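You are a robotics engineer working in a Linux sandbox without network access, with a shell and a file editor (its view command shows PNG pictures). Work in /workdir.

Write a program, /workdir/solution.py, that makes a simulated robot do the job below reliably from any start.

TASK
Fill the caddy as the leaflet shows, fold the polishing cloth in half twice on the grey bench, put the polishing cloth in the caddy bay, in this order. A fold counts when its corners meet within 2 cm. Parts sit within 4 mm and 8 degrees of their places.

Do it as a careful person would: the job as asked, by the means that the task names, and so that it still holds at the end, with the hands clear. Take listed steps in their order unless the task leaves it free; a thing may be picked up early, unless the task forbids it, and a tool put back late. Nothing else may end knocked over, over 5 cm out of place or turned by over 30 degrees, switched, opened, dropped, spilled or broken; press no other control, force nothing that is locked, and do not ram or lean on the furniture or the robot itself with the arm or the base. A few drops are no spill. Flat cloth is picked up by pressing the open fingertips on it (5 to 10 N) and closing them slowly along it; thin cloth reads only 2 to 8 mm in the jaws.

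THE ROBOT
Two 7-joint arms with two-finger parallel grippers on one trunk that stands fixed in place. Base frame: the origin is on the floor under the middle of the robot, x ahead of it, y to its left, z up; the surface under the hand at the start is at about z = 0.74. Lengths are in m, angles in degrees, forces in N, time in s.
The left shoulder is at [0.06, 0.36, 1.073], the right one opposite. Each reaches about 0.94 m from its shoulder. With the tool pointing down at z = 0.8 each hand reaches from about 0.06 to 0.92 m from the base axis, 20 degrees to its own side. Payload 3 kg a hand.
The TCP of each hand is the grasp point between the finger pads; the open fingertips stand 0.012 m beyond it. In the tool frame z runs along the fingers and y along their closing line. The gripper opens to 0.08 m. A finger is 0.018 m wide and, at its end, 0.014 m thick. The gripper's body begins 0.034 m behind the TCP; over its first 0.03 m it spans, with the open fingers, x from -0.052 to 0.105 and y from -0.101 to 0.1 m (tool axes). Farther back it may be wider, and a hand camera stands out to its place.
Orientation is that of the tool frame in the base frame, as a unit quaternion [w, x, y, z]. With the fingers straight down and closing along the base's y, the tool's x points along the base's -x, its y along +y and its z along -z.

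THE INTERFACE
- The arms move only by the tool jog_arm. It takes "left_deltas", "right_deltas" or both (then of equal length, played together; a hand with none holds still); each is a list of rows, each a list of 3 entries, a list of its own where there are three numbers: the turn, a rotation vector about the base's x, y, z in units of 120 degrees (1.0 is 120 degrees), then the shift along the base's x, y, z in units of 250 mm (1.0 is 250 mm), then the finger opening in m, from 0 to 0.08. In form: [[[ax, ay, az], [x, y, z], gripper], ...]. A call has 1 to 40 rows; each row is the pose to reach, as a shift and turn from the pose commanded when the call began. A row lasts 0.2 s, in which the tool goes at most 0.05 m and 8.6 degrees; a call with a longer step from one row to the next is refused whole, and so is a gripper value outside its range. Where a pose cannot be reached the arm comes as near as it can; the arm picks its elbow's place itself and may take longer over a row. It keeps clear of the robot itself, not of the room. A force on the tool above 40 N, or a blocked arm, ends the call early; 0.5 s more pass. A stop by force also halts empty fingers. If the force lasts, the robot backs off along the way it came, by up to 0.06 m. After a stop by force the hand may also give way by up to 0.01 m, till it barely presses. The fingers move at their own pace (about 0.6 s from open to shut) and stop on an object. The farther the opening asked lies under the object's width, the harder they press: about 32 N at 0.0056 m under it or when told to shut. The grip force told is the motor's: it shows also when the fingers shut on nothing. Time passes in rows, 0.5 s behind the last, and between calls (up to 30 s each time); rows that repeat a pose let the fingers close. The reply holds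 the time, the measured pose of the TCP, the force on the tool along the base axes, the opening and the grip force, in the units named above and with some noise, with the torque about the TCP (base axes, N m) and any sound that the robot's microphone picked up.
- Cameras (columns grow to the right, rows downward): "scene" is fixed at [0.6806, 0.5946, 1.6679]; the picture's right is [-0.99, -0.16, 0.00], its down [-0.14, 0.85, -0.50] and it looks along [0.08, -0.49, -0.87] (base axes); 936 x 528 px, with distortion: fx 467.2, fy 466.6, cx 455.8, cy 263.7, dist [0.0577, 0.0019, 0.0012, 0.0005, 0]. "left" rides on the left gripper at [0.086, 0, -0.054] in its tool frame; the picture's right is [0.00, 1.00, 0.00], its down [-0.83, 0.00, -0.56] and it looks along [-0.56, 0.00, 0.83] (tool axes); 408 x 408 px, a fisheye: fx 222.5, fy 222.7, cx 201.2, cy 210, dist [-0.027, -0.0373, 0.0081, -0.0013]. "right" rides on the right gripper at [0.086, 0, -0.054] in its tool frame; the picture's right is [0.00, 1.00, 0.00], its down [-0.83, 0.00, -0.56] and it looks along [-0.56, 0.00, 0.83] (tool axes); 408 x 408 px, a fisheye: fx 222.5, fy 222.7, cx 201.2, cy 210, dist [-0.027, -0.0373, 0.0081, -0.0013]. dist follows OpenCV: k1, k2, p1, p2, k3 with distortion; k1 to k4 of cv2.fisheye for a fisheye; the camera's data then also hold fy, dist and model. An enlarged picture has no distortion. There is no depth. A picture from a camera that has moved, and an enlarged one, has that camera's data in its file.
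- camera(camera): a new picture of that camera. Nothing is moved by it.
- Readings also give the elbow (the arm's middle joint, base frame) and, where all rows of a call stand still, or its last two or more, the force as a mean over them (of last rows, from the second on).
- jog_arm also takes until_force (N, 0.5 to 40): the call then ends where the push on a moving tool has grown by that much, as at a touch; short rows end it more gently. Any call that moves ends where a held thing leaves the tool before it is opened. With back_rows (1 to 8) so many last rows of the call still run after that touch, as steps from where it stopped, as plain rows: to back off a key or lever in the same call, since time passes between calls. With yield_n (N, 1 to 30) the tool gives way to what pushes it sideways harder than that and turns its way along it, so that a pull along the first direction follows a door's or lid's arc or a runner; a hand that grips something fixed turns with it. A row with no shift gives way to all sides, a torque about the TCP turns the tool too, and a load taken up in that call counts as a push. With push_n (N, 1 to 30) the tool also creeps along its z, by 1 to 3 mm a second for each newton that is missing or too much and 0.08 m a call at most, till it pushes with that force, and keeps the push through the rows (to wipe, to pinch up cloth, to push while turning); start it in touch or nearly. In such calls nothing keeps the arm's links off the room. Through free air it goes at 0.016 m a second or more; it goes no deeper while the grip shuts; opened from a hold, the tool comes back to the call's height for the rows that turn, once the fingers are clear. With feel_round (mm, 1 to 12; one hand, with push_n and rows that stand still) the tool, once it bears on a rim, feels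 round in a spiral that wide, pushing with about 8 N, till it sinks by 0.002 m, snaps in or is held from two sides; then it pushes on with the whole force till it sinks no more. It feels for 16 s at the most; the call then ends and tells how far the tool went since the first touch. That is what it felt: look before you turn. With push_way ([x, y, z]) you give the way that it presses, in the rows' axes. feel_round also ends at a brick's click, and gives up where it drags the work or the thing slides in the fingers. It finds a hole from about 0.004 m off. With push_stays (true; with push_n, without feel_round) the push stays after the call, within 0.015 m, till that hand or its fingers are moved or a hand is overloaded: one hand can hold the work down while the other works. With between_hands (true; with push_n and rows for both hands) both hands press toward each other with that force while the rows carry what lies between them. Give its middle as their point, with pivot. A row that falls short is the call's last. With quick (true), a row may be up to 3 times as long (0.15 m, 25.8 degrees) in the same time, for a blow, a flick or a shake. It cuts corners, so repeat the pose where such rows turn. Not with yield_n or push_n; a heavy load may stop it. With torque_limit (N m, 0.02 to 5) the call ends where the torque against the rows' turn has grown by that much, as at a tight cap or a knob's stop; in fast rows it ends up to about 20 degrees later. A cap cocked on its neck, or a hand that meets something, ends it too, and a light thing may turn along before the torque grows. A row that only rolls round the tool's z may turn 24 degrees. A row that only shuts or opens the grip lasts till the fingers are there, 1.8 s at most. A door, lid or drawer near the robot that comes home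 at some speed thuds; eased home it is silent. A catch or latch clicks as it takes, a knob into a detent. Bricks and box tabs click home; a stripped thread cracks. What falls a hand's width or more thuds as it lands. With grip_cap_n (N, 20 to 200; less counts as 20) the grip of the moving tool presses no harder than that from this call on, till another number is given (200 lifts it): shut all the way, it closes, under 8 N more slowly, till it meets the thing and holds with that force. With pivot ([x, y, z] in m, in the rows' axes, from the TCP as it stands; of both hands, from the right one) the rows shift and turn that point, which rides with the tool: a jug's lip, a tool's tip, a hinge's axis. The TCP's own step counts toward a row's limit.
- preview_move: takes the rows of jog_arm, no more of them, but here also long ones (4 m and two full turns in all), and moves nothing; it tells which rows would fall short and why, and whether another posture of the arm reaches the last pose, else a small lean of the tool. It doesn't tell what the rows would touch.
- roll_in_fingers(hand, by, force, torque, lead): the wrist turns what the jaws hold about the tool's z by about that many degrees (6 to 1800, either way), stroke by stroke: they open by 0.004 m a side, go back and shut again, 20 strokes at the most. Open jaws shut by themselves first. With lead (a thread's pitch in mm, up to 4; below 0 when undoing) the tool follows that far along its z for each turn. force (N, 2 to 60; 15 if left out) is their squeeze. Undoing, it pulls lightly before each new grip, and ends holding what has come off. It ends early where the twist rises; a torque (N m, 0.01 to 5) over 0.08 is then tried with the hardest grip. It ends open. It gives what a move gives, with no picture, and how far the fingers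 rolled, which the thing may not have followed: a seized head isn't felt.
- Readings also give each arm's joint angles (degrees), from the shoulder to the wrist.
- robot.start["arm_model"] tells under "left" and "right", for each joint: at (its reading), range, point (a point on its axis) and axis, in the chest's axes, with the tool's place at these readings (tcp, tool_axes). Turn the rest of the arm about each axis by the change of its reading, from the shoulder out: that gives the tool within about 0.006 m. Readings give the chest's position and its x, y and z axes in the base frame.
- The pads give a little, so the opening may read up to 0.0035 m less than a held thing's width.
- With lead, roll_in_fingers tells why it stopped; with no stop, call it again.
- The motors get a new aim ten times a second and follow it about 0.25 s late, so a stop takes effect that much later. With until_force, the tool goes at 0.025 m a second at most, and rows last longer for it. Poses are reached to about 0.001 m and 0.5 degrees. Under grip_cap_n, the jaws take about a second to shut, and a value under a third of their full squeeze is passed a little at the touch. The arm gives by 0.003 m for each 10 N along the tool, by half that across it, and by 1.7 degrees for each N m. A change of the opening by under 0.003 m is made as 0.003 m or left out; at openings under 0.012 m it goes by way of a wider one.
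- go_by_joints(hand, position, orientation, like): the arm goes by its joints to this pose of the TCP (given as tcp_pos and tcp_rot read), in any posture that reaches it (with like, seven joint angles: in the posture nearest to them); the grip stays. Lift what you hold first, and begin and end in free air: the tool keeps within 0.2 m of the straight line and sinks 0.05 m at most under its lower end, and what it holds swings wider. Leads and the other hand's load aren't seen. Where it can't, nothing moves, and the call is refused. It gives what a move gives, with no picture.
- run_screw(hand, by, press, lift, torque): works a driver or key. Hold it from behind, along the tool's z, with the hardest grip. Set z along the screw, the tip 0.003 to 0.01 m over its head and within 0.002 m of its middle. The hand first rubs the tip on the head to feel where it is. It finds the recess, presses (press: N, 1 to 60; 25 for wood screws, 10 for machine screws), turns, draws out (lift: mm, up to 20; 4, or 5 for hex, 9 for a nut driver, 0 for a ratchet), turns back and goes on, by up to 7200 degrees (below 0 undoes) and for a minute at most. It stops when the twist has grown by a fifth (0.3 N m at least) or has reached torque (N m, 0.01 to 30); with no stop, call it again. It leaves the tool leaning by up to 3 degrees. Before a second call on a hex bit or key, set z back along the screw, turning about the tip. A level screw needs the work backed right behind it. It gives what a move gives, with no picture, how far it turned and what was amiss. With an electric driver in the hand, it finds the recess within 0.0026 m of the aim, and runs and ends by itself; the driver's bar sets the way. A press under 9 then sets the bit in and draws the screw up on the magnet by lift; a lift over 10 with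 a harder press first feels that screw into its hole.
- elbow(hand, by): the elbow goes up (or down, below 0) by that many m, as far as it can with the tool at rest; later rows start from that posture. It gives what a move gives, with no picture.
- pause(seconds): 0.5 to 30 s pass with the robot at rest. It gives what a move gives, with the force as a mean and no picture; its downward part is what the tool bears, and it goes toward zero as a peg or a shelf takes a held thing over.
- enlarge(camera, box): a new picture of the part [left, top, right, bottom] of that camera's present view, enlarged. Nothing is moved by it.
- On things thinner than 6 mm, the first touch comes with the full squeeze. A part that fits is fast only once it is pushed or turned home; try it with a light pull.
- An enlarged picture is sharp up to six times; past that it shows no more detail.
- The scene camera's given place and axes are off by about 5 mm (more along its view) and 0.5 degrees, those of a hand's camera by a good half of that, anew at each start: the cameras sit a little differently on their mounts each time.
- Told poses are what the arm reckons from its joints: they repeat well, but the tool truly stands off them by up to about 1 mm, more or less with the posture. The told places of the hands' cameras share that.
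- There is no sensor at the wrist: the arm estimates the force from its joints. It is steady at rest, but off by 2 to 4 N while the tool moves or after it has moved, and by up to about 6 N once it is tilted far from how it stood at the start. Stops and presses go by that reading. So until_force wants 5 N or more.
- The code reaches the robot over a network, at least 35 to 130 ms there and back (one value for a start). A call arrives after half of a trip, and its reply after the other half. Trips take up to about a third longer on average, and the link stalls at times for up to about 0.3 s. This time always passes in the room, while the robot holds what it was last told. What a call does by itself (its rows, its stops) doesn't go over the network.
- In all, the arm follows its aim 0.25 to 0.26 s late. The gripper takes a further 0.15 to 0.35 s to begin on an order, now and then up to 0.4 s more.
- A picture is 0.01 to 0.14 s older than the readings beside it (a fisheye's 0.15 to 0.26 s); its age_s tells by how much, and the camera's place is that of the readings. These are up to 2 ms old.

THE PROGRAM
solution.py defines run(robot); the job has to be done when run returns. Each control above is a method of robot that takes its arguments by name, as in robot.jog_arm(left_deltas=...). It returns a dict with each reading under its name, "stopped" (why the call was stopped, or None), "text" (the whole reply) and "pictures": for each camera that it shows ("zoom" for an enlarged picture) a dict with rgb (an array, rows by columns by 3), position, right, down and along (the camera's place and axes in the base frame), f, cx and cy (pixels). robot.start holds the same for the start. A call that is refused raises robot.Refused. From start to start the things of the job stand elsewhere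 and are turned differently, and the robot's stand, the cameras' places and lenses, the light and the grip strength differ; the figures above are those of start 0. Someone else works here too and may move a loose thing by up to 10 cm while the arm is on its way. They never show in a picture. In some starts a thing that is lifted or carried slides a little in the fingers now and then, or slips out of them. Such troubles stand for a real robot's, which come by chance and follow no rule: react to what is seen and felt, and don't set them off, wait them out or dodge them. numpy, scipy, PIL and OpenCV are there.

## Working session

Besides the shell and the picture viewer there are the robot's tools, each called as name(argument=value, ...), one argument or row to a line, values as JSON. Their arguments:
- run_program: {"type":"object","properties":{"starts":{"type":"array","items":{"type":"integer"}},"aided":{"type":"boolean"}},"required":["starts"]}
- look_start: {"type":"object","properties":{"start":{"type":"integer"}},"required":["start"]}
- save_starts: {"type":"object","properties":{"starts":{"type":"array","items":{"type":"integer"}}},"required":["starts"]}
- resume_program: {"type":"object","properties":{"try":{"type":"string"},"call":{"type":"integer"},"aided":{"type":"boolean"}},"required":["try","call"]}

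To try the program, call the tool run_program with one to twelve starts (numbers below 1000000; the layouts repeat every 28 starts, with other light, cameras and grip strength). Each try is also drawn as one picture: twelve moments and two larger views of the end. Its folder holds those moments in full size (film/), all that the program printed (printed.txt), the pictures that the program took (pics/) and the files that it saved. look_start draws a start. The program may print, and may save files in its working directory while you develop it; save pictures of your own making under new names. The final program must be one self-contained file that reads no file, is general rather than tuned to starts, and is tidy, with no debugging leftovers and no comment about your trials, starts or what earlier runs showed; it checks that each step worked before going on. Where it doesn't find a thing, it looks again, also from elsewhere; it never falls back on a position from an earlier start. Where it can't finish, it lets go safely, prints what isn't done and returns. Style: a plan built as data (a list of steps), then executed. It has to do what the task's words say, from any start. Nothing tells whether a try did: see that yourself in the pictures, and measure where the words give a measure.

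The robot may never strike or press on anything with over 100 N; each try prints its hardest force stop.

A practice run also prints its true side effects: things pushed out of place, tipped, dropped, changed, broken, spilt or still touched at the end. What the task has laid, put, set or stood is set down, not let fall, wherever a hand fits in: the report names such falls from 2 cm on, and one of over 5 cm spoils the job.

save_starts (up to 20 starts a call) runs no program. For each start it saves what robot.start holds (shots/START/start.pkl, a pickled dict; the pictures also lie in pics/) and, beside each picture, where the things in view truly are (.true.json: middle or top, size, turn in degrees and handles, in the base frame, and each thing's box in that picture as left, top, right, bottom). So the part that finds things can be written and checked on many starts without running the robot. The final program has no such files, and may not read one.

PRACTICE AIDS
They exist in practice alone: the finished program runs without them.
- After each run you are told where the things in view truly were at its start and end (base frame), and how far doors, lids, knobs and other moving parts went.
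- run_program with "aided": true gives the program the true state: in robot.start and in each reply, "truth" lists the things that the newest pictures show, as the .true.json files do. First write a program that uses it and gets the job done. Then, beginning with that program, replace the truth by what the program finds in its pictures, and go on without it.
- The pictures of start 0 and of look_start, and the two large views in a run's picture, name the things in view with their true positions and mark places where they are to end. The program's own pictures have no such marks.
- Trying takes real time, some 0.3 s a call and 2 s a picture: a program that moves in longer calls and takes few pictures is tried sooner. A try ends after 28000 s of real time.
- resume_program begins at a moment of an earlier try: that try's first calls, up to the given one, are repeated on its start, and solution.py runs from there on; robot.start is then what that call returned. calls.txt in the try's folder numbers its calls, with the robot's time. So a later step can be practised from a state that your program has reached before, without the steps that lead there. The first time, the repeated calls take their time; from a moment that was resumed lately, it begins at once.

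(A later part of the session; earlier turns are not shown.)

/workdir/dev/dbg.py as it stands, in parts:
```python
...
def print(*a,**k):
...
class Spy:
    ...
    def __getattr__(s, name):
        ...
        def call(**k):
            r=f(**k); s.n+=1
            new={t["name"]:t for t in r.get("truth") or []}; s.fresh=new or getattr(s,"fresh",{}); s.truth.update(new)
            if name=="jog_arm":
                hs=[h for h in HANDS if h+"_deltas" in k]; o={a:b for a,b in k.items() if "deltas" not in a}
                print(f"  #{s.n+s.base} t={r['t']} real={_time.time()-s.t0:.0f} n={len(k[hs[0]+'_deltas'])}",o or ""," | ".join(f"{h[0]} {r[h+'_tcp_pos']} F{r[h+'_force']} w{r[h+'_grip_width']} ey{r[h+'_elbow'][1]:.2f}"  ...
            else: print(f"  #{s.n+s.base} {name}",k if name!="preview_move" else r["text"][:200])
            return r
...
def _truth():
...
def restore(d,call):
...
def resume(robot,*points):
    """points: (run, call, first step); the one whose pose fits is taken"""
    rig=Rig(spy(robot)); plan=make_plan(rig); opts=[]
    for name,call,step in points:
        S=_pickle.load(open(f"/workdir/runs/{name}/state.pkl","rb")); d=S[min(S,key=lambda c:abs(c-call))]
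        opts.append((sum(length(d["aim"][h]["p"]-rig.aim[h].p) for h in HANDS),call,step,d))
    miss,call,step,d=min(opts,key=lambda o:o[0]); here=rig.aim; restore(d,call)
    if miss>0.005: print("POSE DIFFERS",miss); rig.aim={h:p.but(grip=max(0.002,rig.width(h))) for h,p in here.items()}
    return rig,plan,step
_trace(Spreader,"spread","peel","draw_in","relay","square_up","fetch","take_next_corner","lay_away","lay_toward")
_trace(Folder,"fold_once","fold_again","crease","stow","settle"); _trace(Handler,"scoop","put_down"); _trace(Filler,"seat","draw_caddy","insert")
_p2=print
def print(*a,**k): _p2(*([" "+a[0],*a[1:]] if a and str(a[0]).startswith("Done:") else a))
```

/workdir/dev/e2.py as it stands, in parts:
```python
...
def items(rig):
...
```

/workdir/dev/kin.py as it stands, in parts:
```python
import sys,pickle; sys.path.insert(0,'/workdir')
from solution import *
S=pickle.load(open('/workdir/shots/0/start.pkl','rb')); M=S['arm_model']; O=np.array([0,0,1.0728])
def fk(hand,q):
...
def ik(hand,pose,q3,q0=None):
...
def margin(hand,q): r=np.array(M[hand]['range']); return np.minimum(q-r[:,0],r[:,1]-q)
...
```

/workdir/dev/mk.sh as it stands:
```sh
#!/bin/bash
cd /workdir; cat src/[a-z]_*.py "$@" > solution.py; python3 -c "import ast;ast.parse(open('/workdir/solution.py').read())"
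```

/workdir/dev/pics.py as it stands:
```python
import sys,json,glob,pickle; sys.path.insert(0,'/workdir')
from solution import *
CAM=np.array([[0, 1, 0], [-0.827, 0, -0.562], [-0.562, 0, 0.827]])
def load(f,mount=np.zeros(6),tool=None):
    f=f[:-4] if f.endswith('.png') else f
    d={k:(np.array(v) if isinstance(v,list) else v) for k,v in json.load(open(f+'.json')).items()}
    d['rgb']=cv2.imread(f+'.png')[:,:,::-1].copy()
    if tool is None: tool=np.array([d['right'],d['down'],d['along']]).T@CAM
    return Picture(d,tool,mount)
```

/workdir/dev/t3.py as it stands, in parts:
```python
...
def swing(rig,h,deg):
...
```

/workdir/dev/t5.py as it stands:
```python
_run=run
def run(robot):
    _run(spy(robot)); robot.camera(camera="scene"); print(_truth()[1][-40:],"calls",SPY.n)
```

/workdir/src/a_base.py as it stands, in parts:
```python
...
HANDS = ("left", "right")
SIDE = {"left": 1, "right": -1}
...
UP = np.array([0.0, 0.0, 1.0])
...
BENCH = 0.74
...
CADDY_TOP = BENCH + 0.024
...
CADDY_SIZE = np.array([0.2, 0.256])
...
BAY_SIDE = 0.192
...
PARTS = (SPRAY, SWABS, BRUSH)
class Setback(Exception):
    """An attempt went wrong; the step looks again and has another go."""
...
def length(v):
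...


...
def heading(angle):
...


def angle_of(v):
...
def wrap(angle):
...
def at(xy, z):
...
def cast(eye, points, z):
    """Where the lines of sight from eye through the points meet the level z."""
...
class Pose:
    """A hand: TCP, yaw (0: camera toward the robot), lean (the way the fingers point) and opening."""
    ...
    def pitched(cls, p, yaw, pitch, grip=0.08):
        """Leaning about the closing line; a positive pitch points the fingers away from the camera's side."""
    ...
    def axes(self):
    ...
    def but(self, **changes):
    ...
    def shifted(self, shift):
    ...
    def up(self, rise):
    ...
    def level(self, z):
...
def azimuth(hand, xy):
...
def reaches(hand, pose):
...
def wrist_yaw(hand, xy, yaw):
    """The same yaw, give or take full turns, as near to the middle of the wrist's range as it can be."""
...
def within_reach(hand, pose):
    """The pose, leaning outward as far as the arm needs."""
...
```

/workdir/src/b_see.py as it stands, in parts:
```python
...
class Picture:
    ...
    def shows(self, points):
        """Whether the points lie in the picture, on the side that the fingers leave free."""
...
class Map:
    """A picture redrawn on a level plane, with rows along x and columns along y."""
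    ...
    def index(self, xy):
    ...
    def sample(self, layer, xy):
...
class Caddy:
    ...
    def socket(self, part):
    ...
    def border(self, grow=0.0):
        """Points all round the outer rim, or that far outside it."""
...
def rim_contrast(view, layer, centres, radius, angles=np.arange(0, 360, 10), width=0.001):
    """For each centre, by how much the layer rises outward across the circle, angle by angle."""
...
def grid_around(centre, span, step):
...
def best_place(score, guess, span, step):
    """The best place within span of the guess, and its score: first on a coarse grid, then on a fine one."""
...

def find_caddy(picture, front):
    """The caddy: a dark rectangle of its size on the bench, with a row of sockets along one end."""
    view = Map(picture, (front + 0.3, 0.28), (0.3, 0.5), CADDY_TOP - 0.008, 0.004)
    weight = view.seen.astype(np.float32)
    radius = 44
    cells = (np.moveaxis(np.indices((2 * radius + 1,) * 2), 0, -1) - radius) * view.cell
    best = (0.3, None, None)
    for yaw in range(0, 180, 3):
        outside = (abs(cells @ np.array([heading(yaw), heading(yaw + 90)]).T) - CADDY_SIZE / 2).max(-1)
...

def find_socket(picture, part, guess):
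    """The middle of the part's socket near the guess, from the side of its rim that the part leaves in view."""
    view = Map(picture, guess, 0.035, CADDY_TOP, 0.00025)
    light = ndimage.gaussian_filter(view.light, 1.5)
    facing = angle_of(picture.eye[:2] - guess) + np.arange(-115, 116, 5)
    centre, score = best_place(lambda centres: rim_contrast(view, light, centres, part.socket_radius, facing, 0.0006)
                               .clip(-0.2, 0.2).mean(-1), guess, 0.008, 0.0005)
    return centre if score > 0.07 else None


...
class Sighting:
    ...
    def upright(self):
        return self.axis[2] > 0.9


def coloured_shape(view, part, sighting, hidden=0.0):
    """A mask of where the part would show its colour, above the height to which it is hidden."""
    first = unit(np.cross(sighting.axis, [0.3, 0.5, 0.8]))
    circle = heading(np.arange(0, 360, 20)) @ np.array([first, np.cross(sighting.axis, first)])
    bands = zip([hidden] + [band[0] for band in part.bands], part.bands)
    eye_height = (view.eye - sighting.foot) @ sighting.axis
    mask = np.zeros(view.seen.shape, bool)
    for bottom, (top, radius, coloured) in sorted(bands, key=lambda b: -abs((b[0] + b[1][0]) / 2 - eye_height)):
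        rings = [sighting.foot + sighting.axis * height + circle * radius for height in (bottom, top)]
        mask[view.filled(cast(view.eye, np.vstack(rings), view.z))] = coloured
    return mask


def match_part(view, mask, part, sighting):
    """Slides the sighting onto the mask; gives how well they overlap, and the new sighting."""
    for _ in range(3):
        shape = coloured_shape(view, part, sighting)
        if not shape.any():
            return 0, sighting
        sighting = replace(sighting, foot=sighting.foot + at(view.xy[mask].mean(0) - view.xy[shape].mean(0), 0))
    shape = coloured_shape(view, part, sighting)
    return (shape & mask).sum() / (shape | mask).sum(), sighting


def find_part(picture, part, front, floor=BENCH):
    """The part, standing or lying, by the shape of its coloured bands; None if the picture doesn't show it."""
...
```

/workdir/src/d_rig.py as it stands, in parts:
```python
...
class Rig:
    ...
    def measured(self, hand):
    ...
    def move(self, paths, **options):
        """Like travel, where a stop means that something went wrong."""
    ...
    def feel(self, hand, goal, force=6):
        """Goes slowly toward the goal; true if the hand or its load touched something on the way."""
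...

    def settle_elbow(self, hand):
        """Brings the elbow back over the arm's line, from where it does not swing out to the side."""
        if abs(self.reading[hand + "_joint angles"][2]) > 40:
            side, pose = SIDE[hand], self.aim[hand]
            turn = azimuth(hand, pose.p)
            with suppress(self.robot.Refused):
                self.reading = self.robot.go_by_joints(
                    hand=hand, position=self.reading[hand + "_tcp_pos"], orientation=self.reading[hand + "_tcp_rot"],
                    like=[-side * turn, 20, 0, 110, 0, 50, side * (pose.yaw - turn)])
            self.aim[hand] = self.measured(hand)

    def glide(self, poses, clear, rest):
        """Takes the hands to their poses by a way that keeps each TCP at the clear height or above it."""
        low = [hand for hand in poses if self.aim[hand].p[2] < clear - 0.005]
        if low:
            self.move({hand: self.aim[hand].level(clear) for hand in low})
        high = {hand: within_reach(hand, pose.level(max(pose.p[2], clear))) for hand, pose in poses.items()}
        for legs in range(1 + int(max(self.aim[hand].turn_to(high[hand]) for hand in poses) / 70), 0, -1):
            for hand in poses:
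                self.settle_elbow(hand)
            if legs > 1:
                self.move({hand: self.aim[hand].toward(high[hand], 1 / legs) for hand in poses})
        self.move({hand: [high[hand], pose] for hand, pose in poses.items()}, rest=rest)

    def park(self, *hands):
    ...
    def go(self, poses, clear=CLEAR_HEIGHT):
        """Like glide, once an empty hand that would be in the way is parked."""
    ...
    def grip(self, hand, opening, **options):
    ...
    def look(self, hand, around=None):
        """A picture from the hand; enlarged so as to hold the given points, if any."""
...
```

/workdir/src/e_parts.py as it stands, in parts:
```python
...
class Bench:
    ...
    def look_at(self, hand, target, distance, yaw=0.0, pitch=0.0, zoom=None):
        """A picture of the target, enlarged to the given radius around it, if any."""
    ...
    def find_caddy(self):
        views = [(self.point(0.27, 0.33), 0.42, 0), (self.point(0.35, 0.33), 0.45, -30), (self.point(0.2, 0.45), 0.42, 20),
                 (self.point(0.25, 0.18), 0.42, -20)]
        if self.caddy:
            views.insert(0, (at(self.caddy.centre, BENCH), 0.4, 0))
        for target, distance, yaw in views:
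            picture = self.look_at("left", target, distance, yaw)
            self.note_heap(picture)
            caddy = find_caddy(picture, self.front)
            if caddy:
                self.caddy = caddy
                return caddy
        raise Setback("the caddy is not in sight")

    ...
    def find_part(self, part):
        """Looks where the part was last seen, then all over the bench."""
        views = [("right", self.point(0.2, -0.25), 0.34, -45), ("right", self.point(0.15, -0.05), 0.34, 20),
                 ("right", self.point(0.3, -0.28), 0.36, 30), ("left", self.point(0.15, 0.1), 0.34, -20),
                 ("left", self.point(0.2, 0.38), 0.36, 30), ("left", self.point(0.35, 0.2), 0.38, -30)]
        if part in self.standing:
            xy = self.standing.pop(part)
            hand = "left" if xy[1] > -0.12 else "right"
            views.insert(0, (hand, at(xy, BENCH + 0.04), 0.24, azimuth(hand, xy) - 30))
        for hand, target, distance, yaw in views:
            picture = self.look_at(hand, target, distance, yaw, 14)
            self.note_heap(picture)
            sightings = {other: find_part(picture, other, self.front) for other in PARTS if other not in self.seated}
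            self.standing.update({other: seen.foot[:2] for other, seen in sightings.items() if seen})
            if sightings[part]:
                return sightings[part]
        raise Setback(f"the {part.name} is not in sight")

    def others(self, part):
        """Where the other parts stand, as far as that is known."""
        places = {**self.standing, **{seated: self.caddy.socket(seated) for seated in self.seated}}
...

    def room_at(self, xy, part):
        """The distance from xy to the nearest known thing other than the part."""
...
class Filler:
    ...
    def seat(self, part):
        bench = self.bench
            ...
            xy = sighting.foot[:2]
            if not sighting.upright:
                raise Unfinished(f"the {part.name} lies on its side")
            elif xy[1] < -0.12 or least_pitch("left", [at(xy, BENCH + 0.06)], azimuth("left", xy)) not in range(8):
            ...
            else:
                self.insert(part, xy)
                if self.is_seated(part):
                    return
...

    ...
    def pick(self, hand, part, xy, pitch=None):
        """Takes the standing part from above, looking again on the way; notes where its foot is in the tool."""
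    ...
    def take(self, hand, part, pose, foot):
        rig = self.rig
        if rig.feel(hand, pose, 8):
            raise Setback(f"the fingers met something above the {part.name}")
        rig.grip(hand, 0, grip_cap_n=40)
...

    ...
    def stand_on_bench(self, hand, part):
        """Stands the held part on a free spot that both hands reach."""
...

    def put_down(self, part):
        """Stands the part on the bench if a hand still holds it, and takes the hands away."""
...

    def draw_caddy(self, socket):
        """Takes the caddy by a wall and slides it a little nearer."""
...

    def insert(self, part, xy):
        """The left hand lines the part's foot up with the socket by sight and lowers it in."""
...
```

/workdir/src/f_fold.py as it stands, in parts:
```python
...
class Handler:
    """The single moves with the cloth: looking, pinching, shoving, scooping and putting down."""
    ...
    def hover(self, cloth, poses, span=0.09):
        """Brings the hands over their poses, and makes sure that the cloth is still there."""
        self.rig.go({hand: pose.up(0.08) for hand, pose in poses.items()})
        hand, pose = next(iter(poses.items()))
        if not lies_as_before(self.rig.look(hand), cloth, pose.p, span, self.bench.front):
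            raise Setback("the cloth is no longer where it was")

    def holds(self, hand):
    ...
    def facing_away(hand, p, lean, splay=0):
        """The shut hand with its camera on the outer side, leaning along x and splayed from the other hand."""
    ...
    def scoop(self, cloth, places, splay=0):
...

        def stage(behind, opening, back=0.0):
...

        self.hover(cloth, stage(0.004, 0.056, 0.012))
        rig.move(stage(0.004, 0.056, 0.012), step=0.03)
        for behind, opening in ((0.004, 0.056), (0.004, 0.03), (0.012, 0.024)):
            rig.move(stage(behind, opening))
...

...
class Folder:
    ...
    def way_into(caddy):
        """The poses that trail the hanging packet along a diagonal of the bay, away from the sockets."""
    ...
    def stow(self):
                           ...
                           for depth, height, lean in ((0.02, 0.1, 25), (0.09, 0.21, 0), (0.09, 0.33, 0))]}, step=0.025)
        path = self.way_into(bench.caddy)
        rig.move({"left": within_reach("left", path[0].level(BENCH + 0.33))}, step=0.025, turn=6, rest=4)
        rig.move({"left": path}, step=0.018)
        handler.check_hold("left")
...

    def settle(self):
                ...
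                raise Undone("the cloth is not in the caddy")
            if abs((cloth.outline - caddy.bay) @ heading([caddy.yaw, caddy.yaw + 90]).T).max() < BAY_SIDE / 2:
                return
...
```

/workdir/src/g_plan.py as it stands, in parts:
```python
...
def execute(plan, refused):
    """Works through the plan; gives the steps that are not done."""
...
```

```bash
cd /workdir; sed -i 's/^from solution import \*$/from solution import *\nfrom builtins import print/' dev/kin.py dev/pics.py; cd /tmp; python3 /workdir/dev/kin.py
```

```text
0.2814 left
   [130, 59, -60, 159, -34, -35, 31] err 0.0 margin -2 j 6 elbow [-0.07, 0.09, 1.2]
   [115, 43, -40, 162, 3, -30, -9] err 0.0 margin 3 j 6 elbow [-0.0, 0.1, 1.26]
   [98, 38, -20, 160, 28, -33, -35] err 0.0 margin 0 j 6 elbow [0.05, 0.1, 1.28]
   [78, 36, 0, 157, 43, -39, -54] err 0.0 margin -6 j 6 elbow [0.11, 0.11, 1.28]
   [57, 40, 20, 154, 52, -48, -70] err 0.0 margin -15 j 6 elbow [0.18, 0.13, 1.27]
   [13, 29, 40, 151, -125, 38, 76] err 0.0 margin 23 j 4 elbow [0.25, 0.26, 1.32]
   [-49, -188, 60, 139, -18, -114, 149] err 0.0 margin -89 j 2 elbow [0.12, 0.32, 0.75]
0.2814 right
   [131, 64, -60, 164, -32, -42, 31] err 0.0 margin -9 j 6 elbow [-0.08, -0.09, 1.18]
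   [114, 45, -40, 166, 1, -37, -8] err 0.0 margin -4 j 6 elbow [0.0, -0.09, 1.25]
   [95, 38, -20, 165, 23, -39, -32] err 0.0 margin -6 j 6 elbow [0.07, -0.1, 1.27]
   [75, 37, 0, 163, 36, -44, -50] err 0.0 margin -11 j 6 elbow [0.13, -0.11, 1.28]
   [53, 40, 20, 160, 45, -52, -65] err 0.0 margin -19 j 6 elbow [0.2, -0.13, 1.26]
   [9, 26, 40, 155, -131, 37, 79] err 0.0 margin 19 j 4 elbow [0.24, -0.28, 1.33]
   [-29, -125, 106, 150, -52, -85, 91] err 46.2 margin -52 j 6 elbow [-0.12, -0.17, 0.87]
0.3814 left
   [117, 66, -60, 151, -30, -39, 22] err 0.0 margin -6 j 6 elbow [-0.01, 0.05, 1.16]
   [101, 49, -40, 153, 3, -35, -19] err 0.0 margin -2 j 6 elbow [0.06, 0.07, 1.23]
   [83, 42, -20, 152, 25, -38, -46] err 0.0 margin -5 j 6 elbow [0.12, 0.1, 1.25]
   [64, 41, 0, 149, 39, -43, -66] err 0.0 margin -10 j 6 elbow [0.18, 0.12, 1.26]
   [43, 44, 20, 146, 46, -52, -82] err 0.0 margin -19 j 6 elbow [0.24, 0.15, 1.25]
   [21, 55, 40, 143, 48, -64, -100] err 0.0 margin -31 j 6 elbow [0.32, 0.21, 1.2]
   [-65, -178, 60, 133, -23, -102, 130] err 0.0 margin -79 j 2 elbow [0.1, 0.28, 0.76]
0.3814 right
   [116, 70, -60, 155, -28, -46, 21] err 0.0 margin -13 j 6 elbow [-0.01, -0.05, 1.14]
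   [98, 50, -40, 157, 1, -41, -19] err 0.0 margin -8 j 6 elbow [0.07, -0.07, 1.23]
   [79, 42, -20, 156, 20, -43, -44] err 0.0 margin -10 j 6 elbow [0.14, -0.1, 1.25]
   [59, 41, 0, 154, 32, -48, -63] err 0.0 margin -15 j 6 elbow [0.2, -0.13, 1.26]
   [38, 44, 20, 152, 39, -55, -80] err 0.0 margin -22 j 6 elbow [0.26, -0.17, 1.25]
   [15, 55, 40, 148, 43, -67, -99] err 0.0 margin -34 j 6 elbow [0.33, -0.23, 1.2]
   [-65, -188, 60, 138, -16, -105, 136] err 0.0 margin -89 j 2 elbow [0.13, -0.33, 0.75]
```

```bash
cd /tmp; cat > /workdir/dev/q.py <<'E'
import sys; sys.path.insert(0,'/workdir/dev')
from kin import *
for F in (0.2814,0.3314,0.3814,0.4314,0.4814,0.5314):
  for hand,y,sp in (("left",0.033,10),("right",-0.071,10),("left",-0.02,0)):
    pose=Handler.facing_away(hand,[F-0.015,y,0.75],35,sp); az=azimuth(hand,pose.p); s=SIDE[hand]; out=[]
    for q5,q6,d in ((-130,40,170),(20,-20,0)):
        best=None
        for q3 in range(-40,61,10):
            q,e=ik(hand,pose,q3,np.array([-s*az-q3,30,q3,140,q5,q6,s*(pose.yaw-az)+d])); m=margin(hand,q)
            if e<0.1 and (q[5]>0)==(q6>0) and (best is None or m.min()>best[0]): best=(round(m.min()),q.round().astype(int).tolist(),round(fk(hand,q)[2][3][1],2))
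        out.append(best)
    print(F,hand[0],sp,*[str(o).replace(' ','').replace('np.float64','') for o in out])
E
python3 /workdir/dev/q.py
```

```text
0.2814 l 10 (25,[61,22,0,149,-126,30,92],(0.19)) (2,[122,48,-40,161,13,-31,-10],(0.1))
0.2814 r 10 (20,[59,20,0,154,-132,32,96],(-0.2)) (-5,[121,50,-40,166,9,-38,-6],(-0.09))
0.2814 l 0 (33,[107,33,-40,141,-84,13,67],(0.13)) (15,[116,51,-30,123,137,-18,-133],(0.08))
0.3314 l 10 (29,[54,24,0,145,-131,28,90],(0.2)) (-1,[111,49,-40,158,8,-34,-15],(0.08))
0.3314 r 10 (25,[51,22,0,149,-138,29,94],(-0.21)) (-7,[109,50,-40,162,5,-40,-13],(-0.07))
0.3314 l 0 (37,[100,36,-40,137,-89,10,66],(0.12)) (25,[121,50,-40,144,45,-8,-42],(0.09))
0.3814 l 10 (32,[14,30,30,142,-132,36,73],(0.27)) (-2,[101,49,-40,153,3,-35,-19],(0.07))
0.3814 r 10 (27,[-2,32,40,147,-137,40,70],(-0.31)) (-8,[98,50,-40,157,1,-41,-19],(-0.07))
0.3814 l 0 (42,[83,34,-30,132,-95,14,64],(0.13)) (23,[111,50,-40,142,32,-10,-37],(0.08))
0.4314 l 10 (31,[-2,38,40,138,-133,38,61],(0.32)) (-1,[92,50,-40,148,-2,-34,-21],(0.08))
0.4314 r 10 (26,[-19,43,50,143,-138,44,54],(-0.38)) (-7,[80,45,-30,152,7,-40,-36],(-0.1))
0.4314 l 0 (46,[58,33,-10,128,-100,21,57],(0.16)) (22,[102,51,-40,138,22,-11,-36],(0.07))
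0.4814 l 10 (32,[-6,42,40,131,-132,36,54],(0.33)) (1,[76,46,-30,142,5,-32,-38],(0.1))
0.4814 r 10 (27,[-11,40,40,135,-137,34,56],(-0.35)) (-4,[72,46,-30,146,1,-37,-38],(-0.11))
0.4814 l 0 (52,[53,36,-10,122,-99,19,51],(0.17)) (22,[94,52,-40,133,13,-11,-33],(0.07))
0.5314 l 10 (34,[-9,46,40,124,-130,33,46],(0.35)) (4,[69,48,-30,135,-2,-29,-37],(0.11))
0.5314 r 10 (29,[-13,44,40,127,-135,31,48],(-0.37)) (-1,[58,44,-20,139,6,-34,-52],(-0.14))
0.5314 l 0 (57,[21,41,20,117,-104,32,40],(0.24)) (23,[86,53,-40,127,1,-10,-27],(0.07))
```

```bash
cd /workdir; cat > dev/ed.py <<'E'
def sub(f,a,b,n=1):
    s=open('/workdir/src/'+f).read(); assert s.count(a)>=1,(f,a); open('/workdir/src/'+f,'w').write(s.replace(a,b) if n==0 else s.replace(a,b,n))
def between(f,a,b,new):
    s=open('/workdir/src/'+f).read(); i=s.index(a); j=s.index(b,i) if b else len(s); open('/workdir/src/'+f,'w').write(s[:i]+new+s[j:])
E
cat > dev/logs.py <<'E'
import sys,re,glob; sys.path.insert(0,'/workdir/dev')
from pics import *
def events(run):
    """yields (line, picture loader, front) for the vision lines of a log"""
    L=open(run+'/log.txt').read().split('\n'); pics=sorted((p for p in glob.glob(run+'/pics/*.png') if '/000_' not in p),key=lambda p:int(p.split('/')[-1].split('_')[0])); k=-1
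    mount={h:np.zeros(6) for h in HANDS}; front=None; hand=None
    for i,l in enumerate(L):
        m=re.match(r"  #\d+ (camera|enlarge) \{'camera': '(\w+)'",l)
        if m: k+=1; hand=m[2]
        if '> fit_mount' in l: a,front=eval(l.split('->')[1]); mount[hand]=np.array(a)
        if l.startswith('   >') and hand in HANDS and k<len(pics):
            def get(f=pics[k],h=hand,mt=mount[hand]):
                return load(f,mt)
            yield l,get,front,pics[k],L[i+1]
E
python3 - <<'E'
import sys; sys.path.insert(0,'/workdir/dev')
from ed import *
between('b_see.py','def find_caddy','def find_socket','''def spot_caddy(picture, front):
    """A dark rectangle of the caddy's size on the bench, roughly placed and either way round."""
    view = Map(picture, (front + 0.3, 0.28), (0.3, 0.5), CADDY_TOP - 0.008, 0.004)
    weight = view.seen.astype(np.float32)
    radius = 44
    cells = (np.moveaxis(np.indices((2 * radius + 1,) * 2), 0, -1) - radius) * view.cell
    best, caddy = 0.3, None
    for yaw in range(0, 180, 3):
        outside = (abs(cells @ heading([yaw, yaw + 90]).T) - CADDY_SIZE / 2).max(-1)
        means = []
        for band in ((outside > 0.002) & (outside < 0.016), (outside > -0.016) & (outside < -0.002)):
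            kernel = (band / band.sum()).astype(np.float32)
            share = cv2.filter2D(weight, -1, kernel, borderType=cv2.BORDER_CONSTANT)
            total = cv2.filter2D(view.light * weight, -1, kernel, borderType=cv2.BORDER_CONSTANT)
            means.append(np.where(share > 0.7, total / np.maximum(share, 0.1), np.nan))
        score = np.nan_to_num(means[0] - means[1])
        if score.max() > best:
            best, caddy = score.max(), Caddy(view.xy.reshape(-1, 2)[np.argmax(score)], yaw)
    return caddy


def find_caddy(picture, front, earlier=None):
    """The caddy by its outline; which way round it stands shows in its empty sockets, or is known from earlier."""
    rough = spot_caddy(picture, front)
    if rough is None or picture.shows(at(rough.border(), CADDY_TOP)).mean() < 0.9:
        return None
    view = Map(picture, rough.centre, 0.21, CADDY_TOP, 0.001)
    options = []
    for yaw in rough.yaw + np.arange(-5, 5.1, 0.5):
        inner, outer = (Caddy(rough.centre, yaw).border(grow) for grow in (-0.002, 0.002))
        wall_shows = ((outer - inner) * (view.eye[:2] - outer)).sum(-1, keepdims=True) > 0
        inner, outer = (np.where(wall_shows, cast(view.eye, at(xy, BENCH), CADDY_TOP), xy) for xy in (inner, outer))

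        def contrast(shifts):
            steps = view.sample(view.light, shifts[:, None] + outer) - view.sample(view.light, shifts[:, None] + inner)
            return np.tanh(2 * steps).mean(-1)

        shift, score = best_place(contrast, np.zeros(2), 0.014, 0.002)
        options.append((score, rough.centre + shift, yaw))
    score, centre, yaw = max(options, key=lambda option: option[0])
    if score < 0.3:
        return None

    def likelihood(caddy):
        if earlier:
            return heading(caddy.yaw) @ heading(earlier.yaw)
        return sum(rim_contrast(view, view.light, grid_around(caddy.socket(part), 0.002, 0.001), part.socket_radius,
                                width=0.002).clip(-0.25, 0.25).mean(-1) for part in PARTS).max()

    return max((Caddy(centre, wrap(yaw + turn)) for turn in (0, 180)), key=likelihood)


''')
sub('e_parts.py','find_caddy(picture, self.front)','find_caddy(picture, self.front, self.caddy)')
E
dev/mk.sh; cat > dev/q.py <<'E'
import sys; sys.path.insert(0,'/workdir/dev')
from logs import *
import time
for run in sorted(glob.glob('/workdir/runs/04[67]_*')):
    first=None; E=[]
    for l,get,front,f,_ in events(run):
        if '> find_caddy' in l and 'TRUE' in l:
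            t=eval(l.split('TRUE')[1].replace('] ','],')); t0=time.time(); c=find_caddy(get(),front,first); first=first or c
            E.append([*((c.centre-t[0][:2])*1000),wrap(c.yaw-t[1])] if c else [99,99,99])
    E=np.array(E); print(run[-11:],len(E),E.mean(0).round(1),abs(E).max(0).round(1),round(time.time()-t0,2))
E
cd /tmp; python3 /workdir/dev/q.py
```

```text
/046_start0 1 [1.5 1.2 0. ] [1.5 1.2 0. ] 1.36
046_start13 4 [-0.4 -1.2  0.5] [0.8 1.2 0.5] 0.93
046_start15 1 [-0.9  0.6 -0.5] [0.9 0.6 0.5] 0.9
046_start17 3 [-0.9  0.5  0.3] [1.7 0.8 0.5] 0.79
046_start22 1 [-0.4  1.8  0. ] [0.4 1.8 0. ] 0.8
/046_start4 1 [0.1 1.  0. ] [0.1 1.  0. ] 0.81
/047_start1 9 [-0.2  1.3 -0.1] [0.8 1.8 0.5] 0.8
047_start12 7 [ 0.6  0.3 -0.4] [2.  0.6 0.5] 1.24
047_start15 10 [-0.6  1.2 -0.3] [0.9 2.  0.5] 0.84
047_start17 12 [-1.5  0.8 -0.3] [2.1 1.2 1. ] 1.33
047_start22 20 [-0.1  2.2  0.2] [0.7 2.6 0.5] 1.33
/047_start4 15 [-0.7  1.7  0. ] [1.4 2.2 0.5] 1.14
```

```bash
cd /workdir; python3 - <<'E'
import sys; sys.path.insert(0,'/workdir/dev')
from ed import *
between('d_rig.py','    def settle_elbow','    def glide','''    def swing(self, hand, pose, flipped=False):
        """Takes the hand to the pose by its joints: elbow up, or elbow out with the wrist flipped to point outward."""
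        side, turn = SIDE[hand], azimuth(hand, pose.p)
        twist = side * (pose.yaw - turn)
        like = ([-side * turn - 28, 30, 25, 140, -132, 35, twist + 120] if flipped
                else [-side * turn, 20, 0, 110, 0, 50, twist])
        try:
            self.reading = self.robot.go_by_joints(hand=hand, position=pose.p.tolist(), like=like, orientation=np.roll(
                Rotation.from_matrix(pose.axes).as_quat(), 1).tolist())
        except self.robot.Refused:
            return False
        self.aim[hand] = pose.but(grip=self.aim[hand].grip)
        self.aim[hand] = self.measured(hand)
        return not self.reading["stopped"]

''')
sub('d_rig.py','''                self.settle_elbow(hand)
''','''                _, _, upper_arm, _, forearm, *_ = self.reading[hand + "_joint angles"]
                if abs(upper_arm) > 40 or abs(forearm) > 100:
                    self.swing(hand, self.aim[hand])
''')
f='f_fold.py'
sub(f,'''        self.hover(cloth, stage(0.004, 0.056, 0.012))
        rig.move(stage(0.004, 0.056, 0.012), step=0.03)
''','''        start = stage(0.004, 0.056, 0.012)
        apart = {hand: pose.shifted([0.02, 0.07 * SIDE[hand], 0.13]) for hand, pose in start.items()}
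        rig.go({hand: pose.shifted([0.05, 0, 0.02]).but(lean=(0, 0)) for hand, pose in apart.items()})
        for hand, pose in apart.items():
            rig.swing(hand, pose, flipped=True)
        rig.move({hand: pose.up(0.08) for hand, pose in start.items()}, rest=2)
        self.check_place(cloth, start, 0.09)
        rig.move(start, step=0.03)
''')
sub(f,'''        self.rig.go({hand: pose.up(0.08) for hand, pose in poses.items()})
        hand, pose''','''        self.rig.go({hand: pose.up(0.08) for hand, pose in poses.items()})
        self.check_place(cloth, poses, span)

    def check_place(self, cloth, poses, span):
        hand, pose''')
sub(f,'''        path = self.way_into(bench.caddy)
        rig.move({"left": within_reach("left", path[0].level(BENCH + 0.33))}, step=0.025, turn=6, rest=4)
''','''        for _ in range(3):
            path = self.way_into(bench.caddy)
            rig.move({"left": within_reach("left", path[0].level(BENCH + 0.33))}, step=0.025, turn=6, rest=4)
            caddy = find_caddy(rig.look("left"), bench.front, bench.caddy)
            if caddy and length(caddy.border() - bench.caddy.border()).max() < 0.01:
                break
            bench.find_caddy()
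''')
sub(f,'.max() < BAY_SIDE / 2:','.max() < BAY_SIDE / 2 + 0.004:')
f='e_parts.py'
between(f,'            if not sighting.upright:\n                raise Unfinished','            else:\n                self.insert','''            hand = "left" if xy[1] > -0.12 else "right"
            if not sighting.upright:
                self.stand_up(hand, part, sighting)
            elif hand == "right" or not reaches("left", Pose(at(xy, BENCH + 0.06), azimuth("left", xy))):
                self.pick(hand, part, xy)
                self.stand_on_bench(hand, part)
''')
sub(f,'''        if rig.feel(hand, pose, 8):
''','''        if rig.feel(hand, pose, 8) and rig.aim[hand].p[2] > pose.p[2] + 0.005:
''')
sub(f,'''    def others(self, part):''','''    def locate_lying(self, hand, part, rough):
        """The lying part at its true height, which two views from different sides give."""
        views = []
        for turn in (-65, 25):
            target = rough.point(part.height / 2)
            picture = self.look_at(hand, target, 0.23, azimuth(hand, target) + SIDE[hand] * turn)
            rough = find_part(picture, part, self.front)
            if rough is None or rough.upright:
                raise Setback(f"the {part.name} is no longer where it lay")
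            views.append((picture.eye, rough.point(part.height / 2)))
        floor = min(BENCH + np.arange(0, 0.05, 0.002),
                    key=lambda z: length(cast(*views[0], z + part.radius) - cast(*views[1], z + part.radius)))
        return find_part(picture, part, self.front, floor) or rough

    def others(self, part):''')
sub('b_see.py','''        return self.axis[2] > 0.9
''','''        return self.axis[2] > 0.9

    def point(self, height):
        return self.foot + self.axis * height
''')
sub('b_see.py','sighting.foot + sighting.axis * height + circle','sighting.point(height) + circle')
between(f,'    def put_down(self, part):','    def draw_caddy','''    def stand_up(self, hand, part, rough):
        """Takes the lying part with the camera toward its top, and stands it on the bench."""
        rig = self.rig
        sighting = self.bench.locate_lying(hand, part, rough)
        spot = sighting.point(0.045) + UP * max(0, 0.014 - part.radius)
        outward = azimuth(hand, spot)
        twist = SIDE[hand] * (wrist_yaw(hand, spot, angle_of(-sighting.axis)) - outward)
        pose = within_reach(hand, Pose(spot, outward + SIDE[hand] * np.clip(twist, -199, 109), grip=2 * part.radius + 0.024))
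        rig.go({hand: pose.up(0.035)})
        self.take(hand, part, pose, sighting.foot)
        self.pitch = pose.lean @ heading(pose.yaw) - 90
        self.stand_by_edge(hand, part)

    def stand_by_edge(self, hand, part):
        """Stands a part that is held from its side; the hand lies level for it, off the bench's front edge."""
        bench, rig = self.bench, self.rig
        spot = max((bench.point(0.04, y) for y in np.arange(-0.06, 0.07, 0.03)),
                   key=lambda p: min(bench.room_at(p[:2], part), 0.1) - 0.1 * abs(p[1]))
        pose = Pose.pitched(spot, -210 * SIDE[hand], self.pitch, 0)
        pose = pose.shifted(-pose.axes @ self.foot)
        over = Pose(at(spot, BENCH + 0.22), -180 * SIDE[hand], grip=0)
        rig.go({hand: over}, clear=BENCH + 0.16)
        if not rig.swing(hand, pose.up(0.12), flipped=True):
            raise Setback(f"the hand cannot turn the {part.name} upright")
        rig.move({hand: pose.up(0.025)}, step=0.025)
        if not rig.feel(hand, pose.up(-0.02)):
            raise Setback(f"the {part.name} did not come down on the bench")
        rig.grip(hand, 0.07)
        back = rig.aim[hand].shifted(-0.045 * pose.axes[:, 2])
        rig.move({hand: [back, back.up(0.14)]}, step=0.025)
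        rig.swing(hand, over)
        bench.standing[part] = spot[:2]

    def put_down(self, part):
        """Stands the part on the bench if a hand still holds it, and takes the hands away."""
        for hand in HANDS:
            if self.rig.aim[hand].grip == 0 and self.rig.width(hand) > part.radius:
                (self.stand_on_bench if self.pitch > -45 else self.stand_by_edge)(hand, part)
        self.rig.park(*HANDS)

''')
s=open('dev/dbg.py').read()
s=s.replace('''            else: print(f"  #{s.n+s.base} {name}"''','''            elif name=="go_by_joints": h=k["hand"]; print(f"  #{s.n+s.base} joints {h}",np.round(k["like"]).tolist(),"->",r[h+"_joint angles"],r[h+"_tcp_pos"],r["stopped"] or "")
            else: print(f"  #{s.n+s.base} {name}"''').replace('''            r=f(**k); s.n+=1
''','''            try: r=f(**k); s.n+=1
            except s.Refused as e: print("  REFUSED",name,str(e)[:200]); raise
''').replace('"draw_caddy","insert"','"draw_caddy","insert","stand_up"')
open('dev/dbg.py','w').write(s)
open('dev/t6.py','w').write('''def run(robot):
    rig,plan,k=resume(robot,*POINTS)
    left=execute(plan[k[0]:k[1]],robot.Refused); print("left",[s.task for s in left]); rig.park(*HANDS); robot.camera(camera="scene"); print(_truth()[1][-40:],"calls",SPY.n)
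''')
E
echo 'POINTS=[("047_start1",140,(2,3)),("047_start12",213,(6,10))]' > dev/pt.py; dev/mk.sh dev/dbg.py dev/pt.py dev/t6.py
```

```text
(no output)
```

resume_program(
  try="047_start1",
  call=140,
  aided=true,
)

```text
start 1: the program crashed; ended at 230 s after 1 calls; force stops 0; side effects: none; picture: runs/048_start1/film.png
truly, at the start (base frame, m): care caddy middle [0.838, 0.248, 0.752], turned 18.0 degrees; pocket spray middle [0.688, -0.275, 0.789], turned -90.0 degrees; swab tube middle [0.797, -0.27, 0.776], turned -88.0 degrees; dusting brush middle [0.593, -0.246, 0.781], turned -83.0 degrees; polishing cloth middle [0.691, -0.014, 0.755], its own corners [[0.723, 0.052, 0.746], [0.66, 0.008, 0.741], [0.649, -0.133, 0.741], [0.795, 0.013, 0.741]], 25% lying open; grey bench top [0.888, 0.075, 0.74], turned -90.0 degrees; caddy bay top [0.847, 0.221, 0.744], turned 18.0 degrees
truly, at the end (base frame, m): care caddy middle [0.809, 0.265, 0.752], turned 20.0 degrees; pocket spray middle [0.712, 0.334, 0.793], turned -29.0 degrees; swab tube middle [0.8, 0.376, 0.774], turned -51.0 degrees; dusting brush middle [0.593, -0.246, 0.781], turned -83.0 degrees; polishing cloth middle [0.691, -0.014, 0.755], its own corners [[0.723, 0.052, 0.746], [0.66, 0.008, 0.741], [0.649, -0.133, 0.741], [0.795, 0.013, 0.741]], 25% lying open; grey bench top [0.888, 0.075, 0.74], turned -90.0 degrees; caddy bay top [0.819, 0.239, 0.744], turned 20.0 degrees
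Traceback (most recent call last):
  File "solution.py", line 1706, in run
    left=execute(plan[k[0]:k[1]],robot.Refused); print("left",[s.task for s in left]); rig.park(*HANDS); robot.camera(camera="scene"); print(_truth()[1][-40:],"calls",SPY.n)
  File "solution.py", line 1572, in execute
    step.act()
    ~~~~~~~~^^
  File "solution.py", line 1671, in g
    return f(*a,**k)
  File "solution.py", line 897, in seat
    sighting = bench.find_part(part)
  File "solution.py", line 840, in find_part
    picture = self.look_at(hand, target, distance, yaw, 14)
  File "solution.py", line 789, in look_at
    return self.rig.look(hand, None if zoom is None else ring(target, zoom))
           ~~~~~~~~~~~~~^^^^^^^^^^^^^^^^^^^^^^^^^^^^^^^^^^^^^^^^^^^^^^^^^^^^
  File "solution.py", line 756, in look
    pose, lens = self.measured(hand), self.robot.start["pictures"][hand]
                                      ~~~~~~~~~~~~~~~~~~~~~~~~~~~~^^^^^^
KeyError: 'left'
```

resume_program(
  try="047_start12",
  call=213,
  aided=true,
)

```text
start 12: the program crashed; ended at 362 s after 1 calls; force stops 0; side effects: none; picture: runs/049_start12/film.png
truly, at the start (base frame, m): care caddy middle [0.586, 0.401, 0.752], turned -89.0 degrees; pocket spray middle [0.588, -0.225, 0.789], turned -90.0 degrees; swab tube middle [0.684, -0.216, 0.776], turned -70.0 degrees; dusting brush middle [0.479, -0.218, 0.781], turned -70.0 degrees; polishing cloth middle [0.591, 0.036, 0.755], its own corners [[0.623, 0.102, 0.746], [0.56, 0.059, 0.741], [0.549, -0.083, 0.741], [0.695, 0.063, 0.741]], 25% lying open; grey bench top [0.788, 0.125, 0.74], turned -90.0 degrees; caddy bay top [0.558, 0.401, 0.744], turned -89.0 degrees; care caddy leaflet middle [0.989, 0.118,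 0.873], turned -87.0 degrees
truly, at the end (base frame, m): care caddy middle [0.586, 0.401, 0.752], turned -89.0 degrees; pocket spray middle [0.683, 0.468, 0.793], turned -10.0 degrees; swab tube middle [0.683, 0.398, 0.78], turned 4.0 degrees; dusting brush middle [0.684, 0.334, 0.785], turned 2.0 degrees; polishing cloth middle [0.513, -0.044, 0.742], its own corners [[0.443, 0.105, 0.746], [0.449, -0.186, 0.745], [0.447, -0.193, 0.745], [0.444, 0.103, 0.744]], 51% lying open; grey bench top [0.788, 0.125, 0.74], turned -90.0 degrees; caddy bay top [0.558, 0.401, 0.744], turned -89.0 degrees
Traceback (most recent call last):
  File "solution.py", line 1706, in run
    left=execute(plan[k[0]:k[1]],robot.Refused); print("left",[s.task for s in left]); rig.park(*HANDS); robot.camera(camera="scene"); print(_truth()[1][-40:],"calls",SPY.n)
  File "solution.py", line 1572, in execute
    step.act()
    ~~~~~~~~^^
  File "solution.py", line 1671, in g
    return f(*a,**k)
  File "solution.py", line 1443, in fold_again
    cloth, far = self.hang_over(False, min(-0.02, handler.lane + 0.05))
                 ~~~~~~~~~~~~~~^^^^^^^^^^^^^^^^^^^^^^^^^^^^^^^^^^^^^^^^
  File "solution.py", line 1428, in hang_over
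    cloth = self.look_at_fold()
  File "solution.py", line 1389, in look_at_fold
    cloth = self.handler.look()
  File "solution.py", line 1115, in look
    picture = bench.look_at("left" if spot[1] > 0.1 else "right", at(spot, BENCH), distance, 0, -10, 0.22)
  File "solution.py", line 789, in look_at
    return self.rig.look(hand, None if zoom is None else ring(target, zoom))
           ~~~~~~~~~~~~~^^^^^^^^^^^^^^^^^^^^^^^^^^^^^^^^^^^^^^^^^^^^^^^^^^^^
  File "solution.py", line 756, in look
    pose, lens = self.measured(hand), self.robot.start["pictures"][hand]
                                      ~~~~~~~~~~~~~~~~~~~~~~~~~~~~^^^^^^
KeyError: 'right'
```

```bash
cd /workdir; wc -l src/*.py; python3 - <<'E'
s=open('dev/dbg.py').read()
s=s.replace('''here=rig.aim; restore(d,call)''','''here=rig.aim; restore(d,call)
    import json
    SPY.start=dict(SPY.start,pictures={h:dict({k:(np.array(v) if isinstance(v,list) else v) for k,v in json.load(open(f"/workdir/runs/{name}/pics/000_{h}.json")).items()},rgb=np.zeros((408,408,3))) for h in HANDS})''').replace('call,step,d))','call,step,d,name))').replace('miss,call,step,d=min','miss,call,step,d,name=min')
open('dev/dbg.py','w').write(s)
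E
ls runs/047_start1/pics/000*; dev/mk.sh dev/dbg.py dev/pt.py dev/t6.py
```

```text
  221 src/a_base.py
  314 src/b_see.py
   99 src/c_cloth.py
  134 src/d_rig.py
  315 src/e_parts.py
  451 src/f_fold.py
   64 src/g_plan.py
 1598 total
runs/047_start1/pics/000_left.json
runs/047_start1/pics/000_left.png
runs/047_start1/pics/000_right.json
runs/047_start1/pics/000_right.png
runs/047_start1/pics/000_scene.json
runs/047_start1/pics/000_scene.png
```

resume_program(
  try="047_start1",
  call=140,
  aided=true,
)

```text
start 1: the program ran to its end; ended at 485 s after 160 calls; force stops 0; side effects: none; picture: runs/050_start1/film.png
truly, at the start (base frame, m): care caddy middle [0.838, 0.248, 0.752], turned 18.0 degrees; pocket spray middle [0.688, -0.275, 0.789], turned -90.0 degrees; swab tube middle [0.797, -0.27, 0.776], turned -88.0 degrees; dusting brush middle [0.593, -0.246, 0.781], turned -83.0 degrees; polishing cloth middle [0.691, -0.014, 0.755], its own corners [[0.723, 0.052, 0.746], [0.66, 0.008, 0.741], [0.649, -0.133, 0.741], [0.795, 0.013, 0.741]], 25% lying open; grey bench top [0.888, 0.075, 0.74], turned -90.0 degrees; caddy bay top [0.847, 0.221, 0.744], turned 18.0 degrees
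truly, at the end (base frame, m): care caddy middle [0.809, 0.265, 0.752], turned 20.0 degrees; pocket spray middle [0.712, 0.334, 0.793], turned -29.0 degrees; swab tube middle [0.586, 0.011, 0.75], turned -93.0 degrees; dusting brush middle [0.593, -0.246, 0.781], turned -83.0 degrees; polishing cloth middle [0.691, -0.014, 0.755], its own corners [[0.723, 0.052, 0.746], [0.66, 0.008, 0.741], [0.649, -0.133, 0.741], [0.795, 0.013, 0.741]], 25% lying open; grey bench top [0.888, 0.075, 0.74], turned -90.0 degrees; caddy bay top [0.819, 0.239, 0.744], turned 20.0 degrees
Trouble (stand the swab tube in its socket): the swab tube is no longer where it lay
Trouble (stand the swab tube in its socket): the swab tube does not go into its socket
Trouble (stand the swab tube in its socket): stopped in row 9 (left hand): the held thing left the tool; the commanded pose is now the measured one
Trouble (stand the swab tube in its socket): stopped in row 4 (left hand): the held thing left the tool; the commanded pose is now the measured one
left ['stand the swab tube in its socket']
06, 82] diag 199,135 fold1 141 worst 206 calls 159
```

resume_program(
  try="047_start12",
  call=213,
  aided=true,
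)

```text
start 12: the program ran to its end; ended at 522 s after 89 calls; force stops 0; side effects: none; picture: runs/051_start12/film.png
truly, at the start (base frame, m): care caddy middle [0.586, 0.401, 0.752], turned -89.0 degrees; pocket spray middle [0.588, -0.225, 0.789], turned -90.0 degrees; swab tube middle [0.684, -0.216, 0.776], turned -70.0 degrees; dusting brush middle [0.479, -0.218, 0.781], turned -70.0 degrees; polishing cloth middle [0.591, 0.036, 0.755], its own corners [[0.623, 0.102, 0.746], [0.56, 0.059, 0.741], [0.549, -0.083, 0.741], [0.695, 0.063, 0.741]], 25% lying open; grey bench top [0.788, 0.125, 0.74], turned -90.0 degrees; caddy bay top [0.558, 0.401, 0.744], turned -89.0 degrees; care caddy leaflet middle [0.989, 0.118, 0.873], turned -87.0 degrees
truly, at the end (base frame, m): care caddy middle [0.586, 0.401, 0.752], turned -89.0 degrees; pocket spray middle [0.683, 0.468, 0.793], turned -10.0 degrees; swab tube middle [0.683, 0.398, 0.78], turned 4.0 degrees; dusting brush middle [0.684, 0.334, 0.785], turned 2.0 degrees; polishing cloth middle [0.555, 0.398, 0.748], its own corners [[0.482, 0.329, 0.748], [0.483, 0.336, 0.749], [0.489, 0.334, 0.759], [0.487, 0.331, 0.746]], 26% lying open; grey bench top [0.788, 0.125, 0.74], turned -90.0 degrees; caddy bay top [0.558, 0.401, 0.744], turned -89.0 degrees
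left []
, 12, 13, 6] diag 14,7 fold1 12 worst 14 calls 88
```

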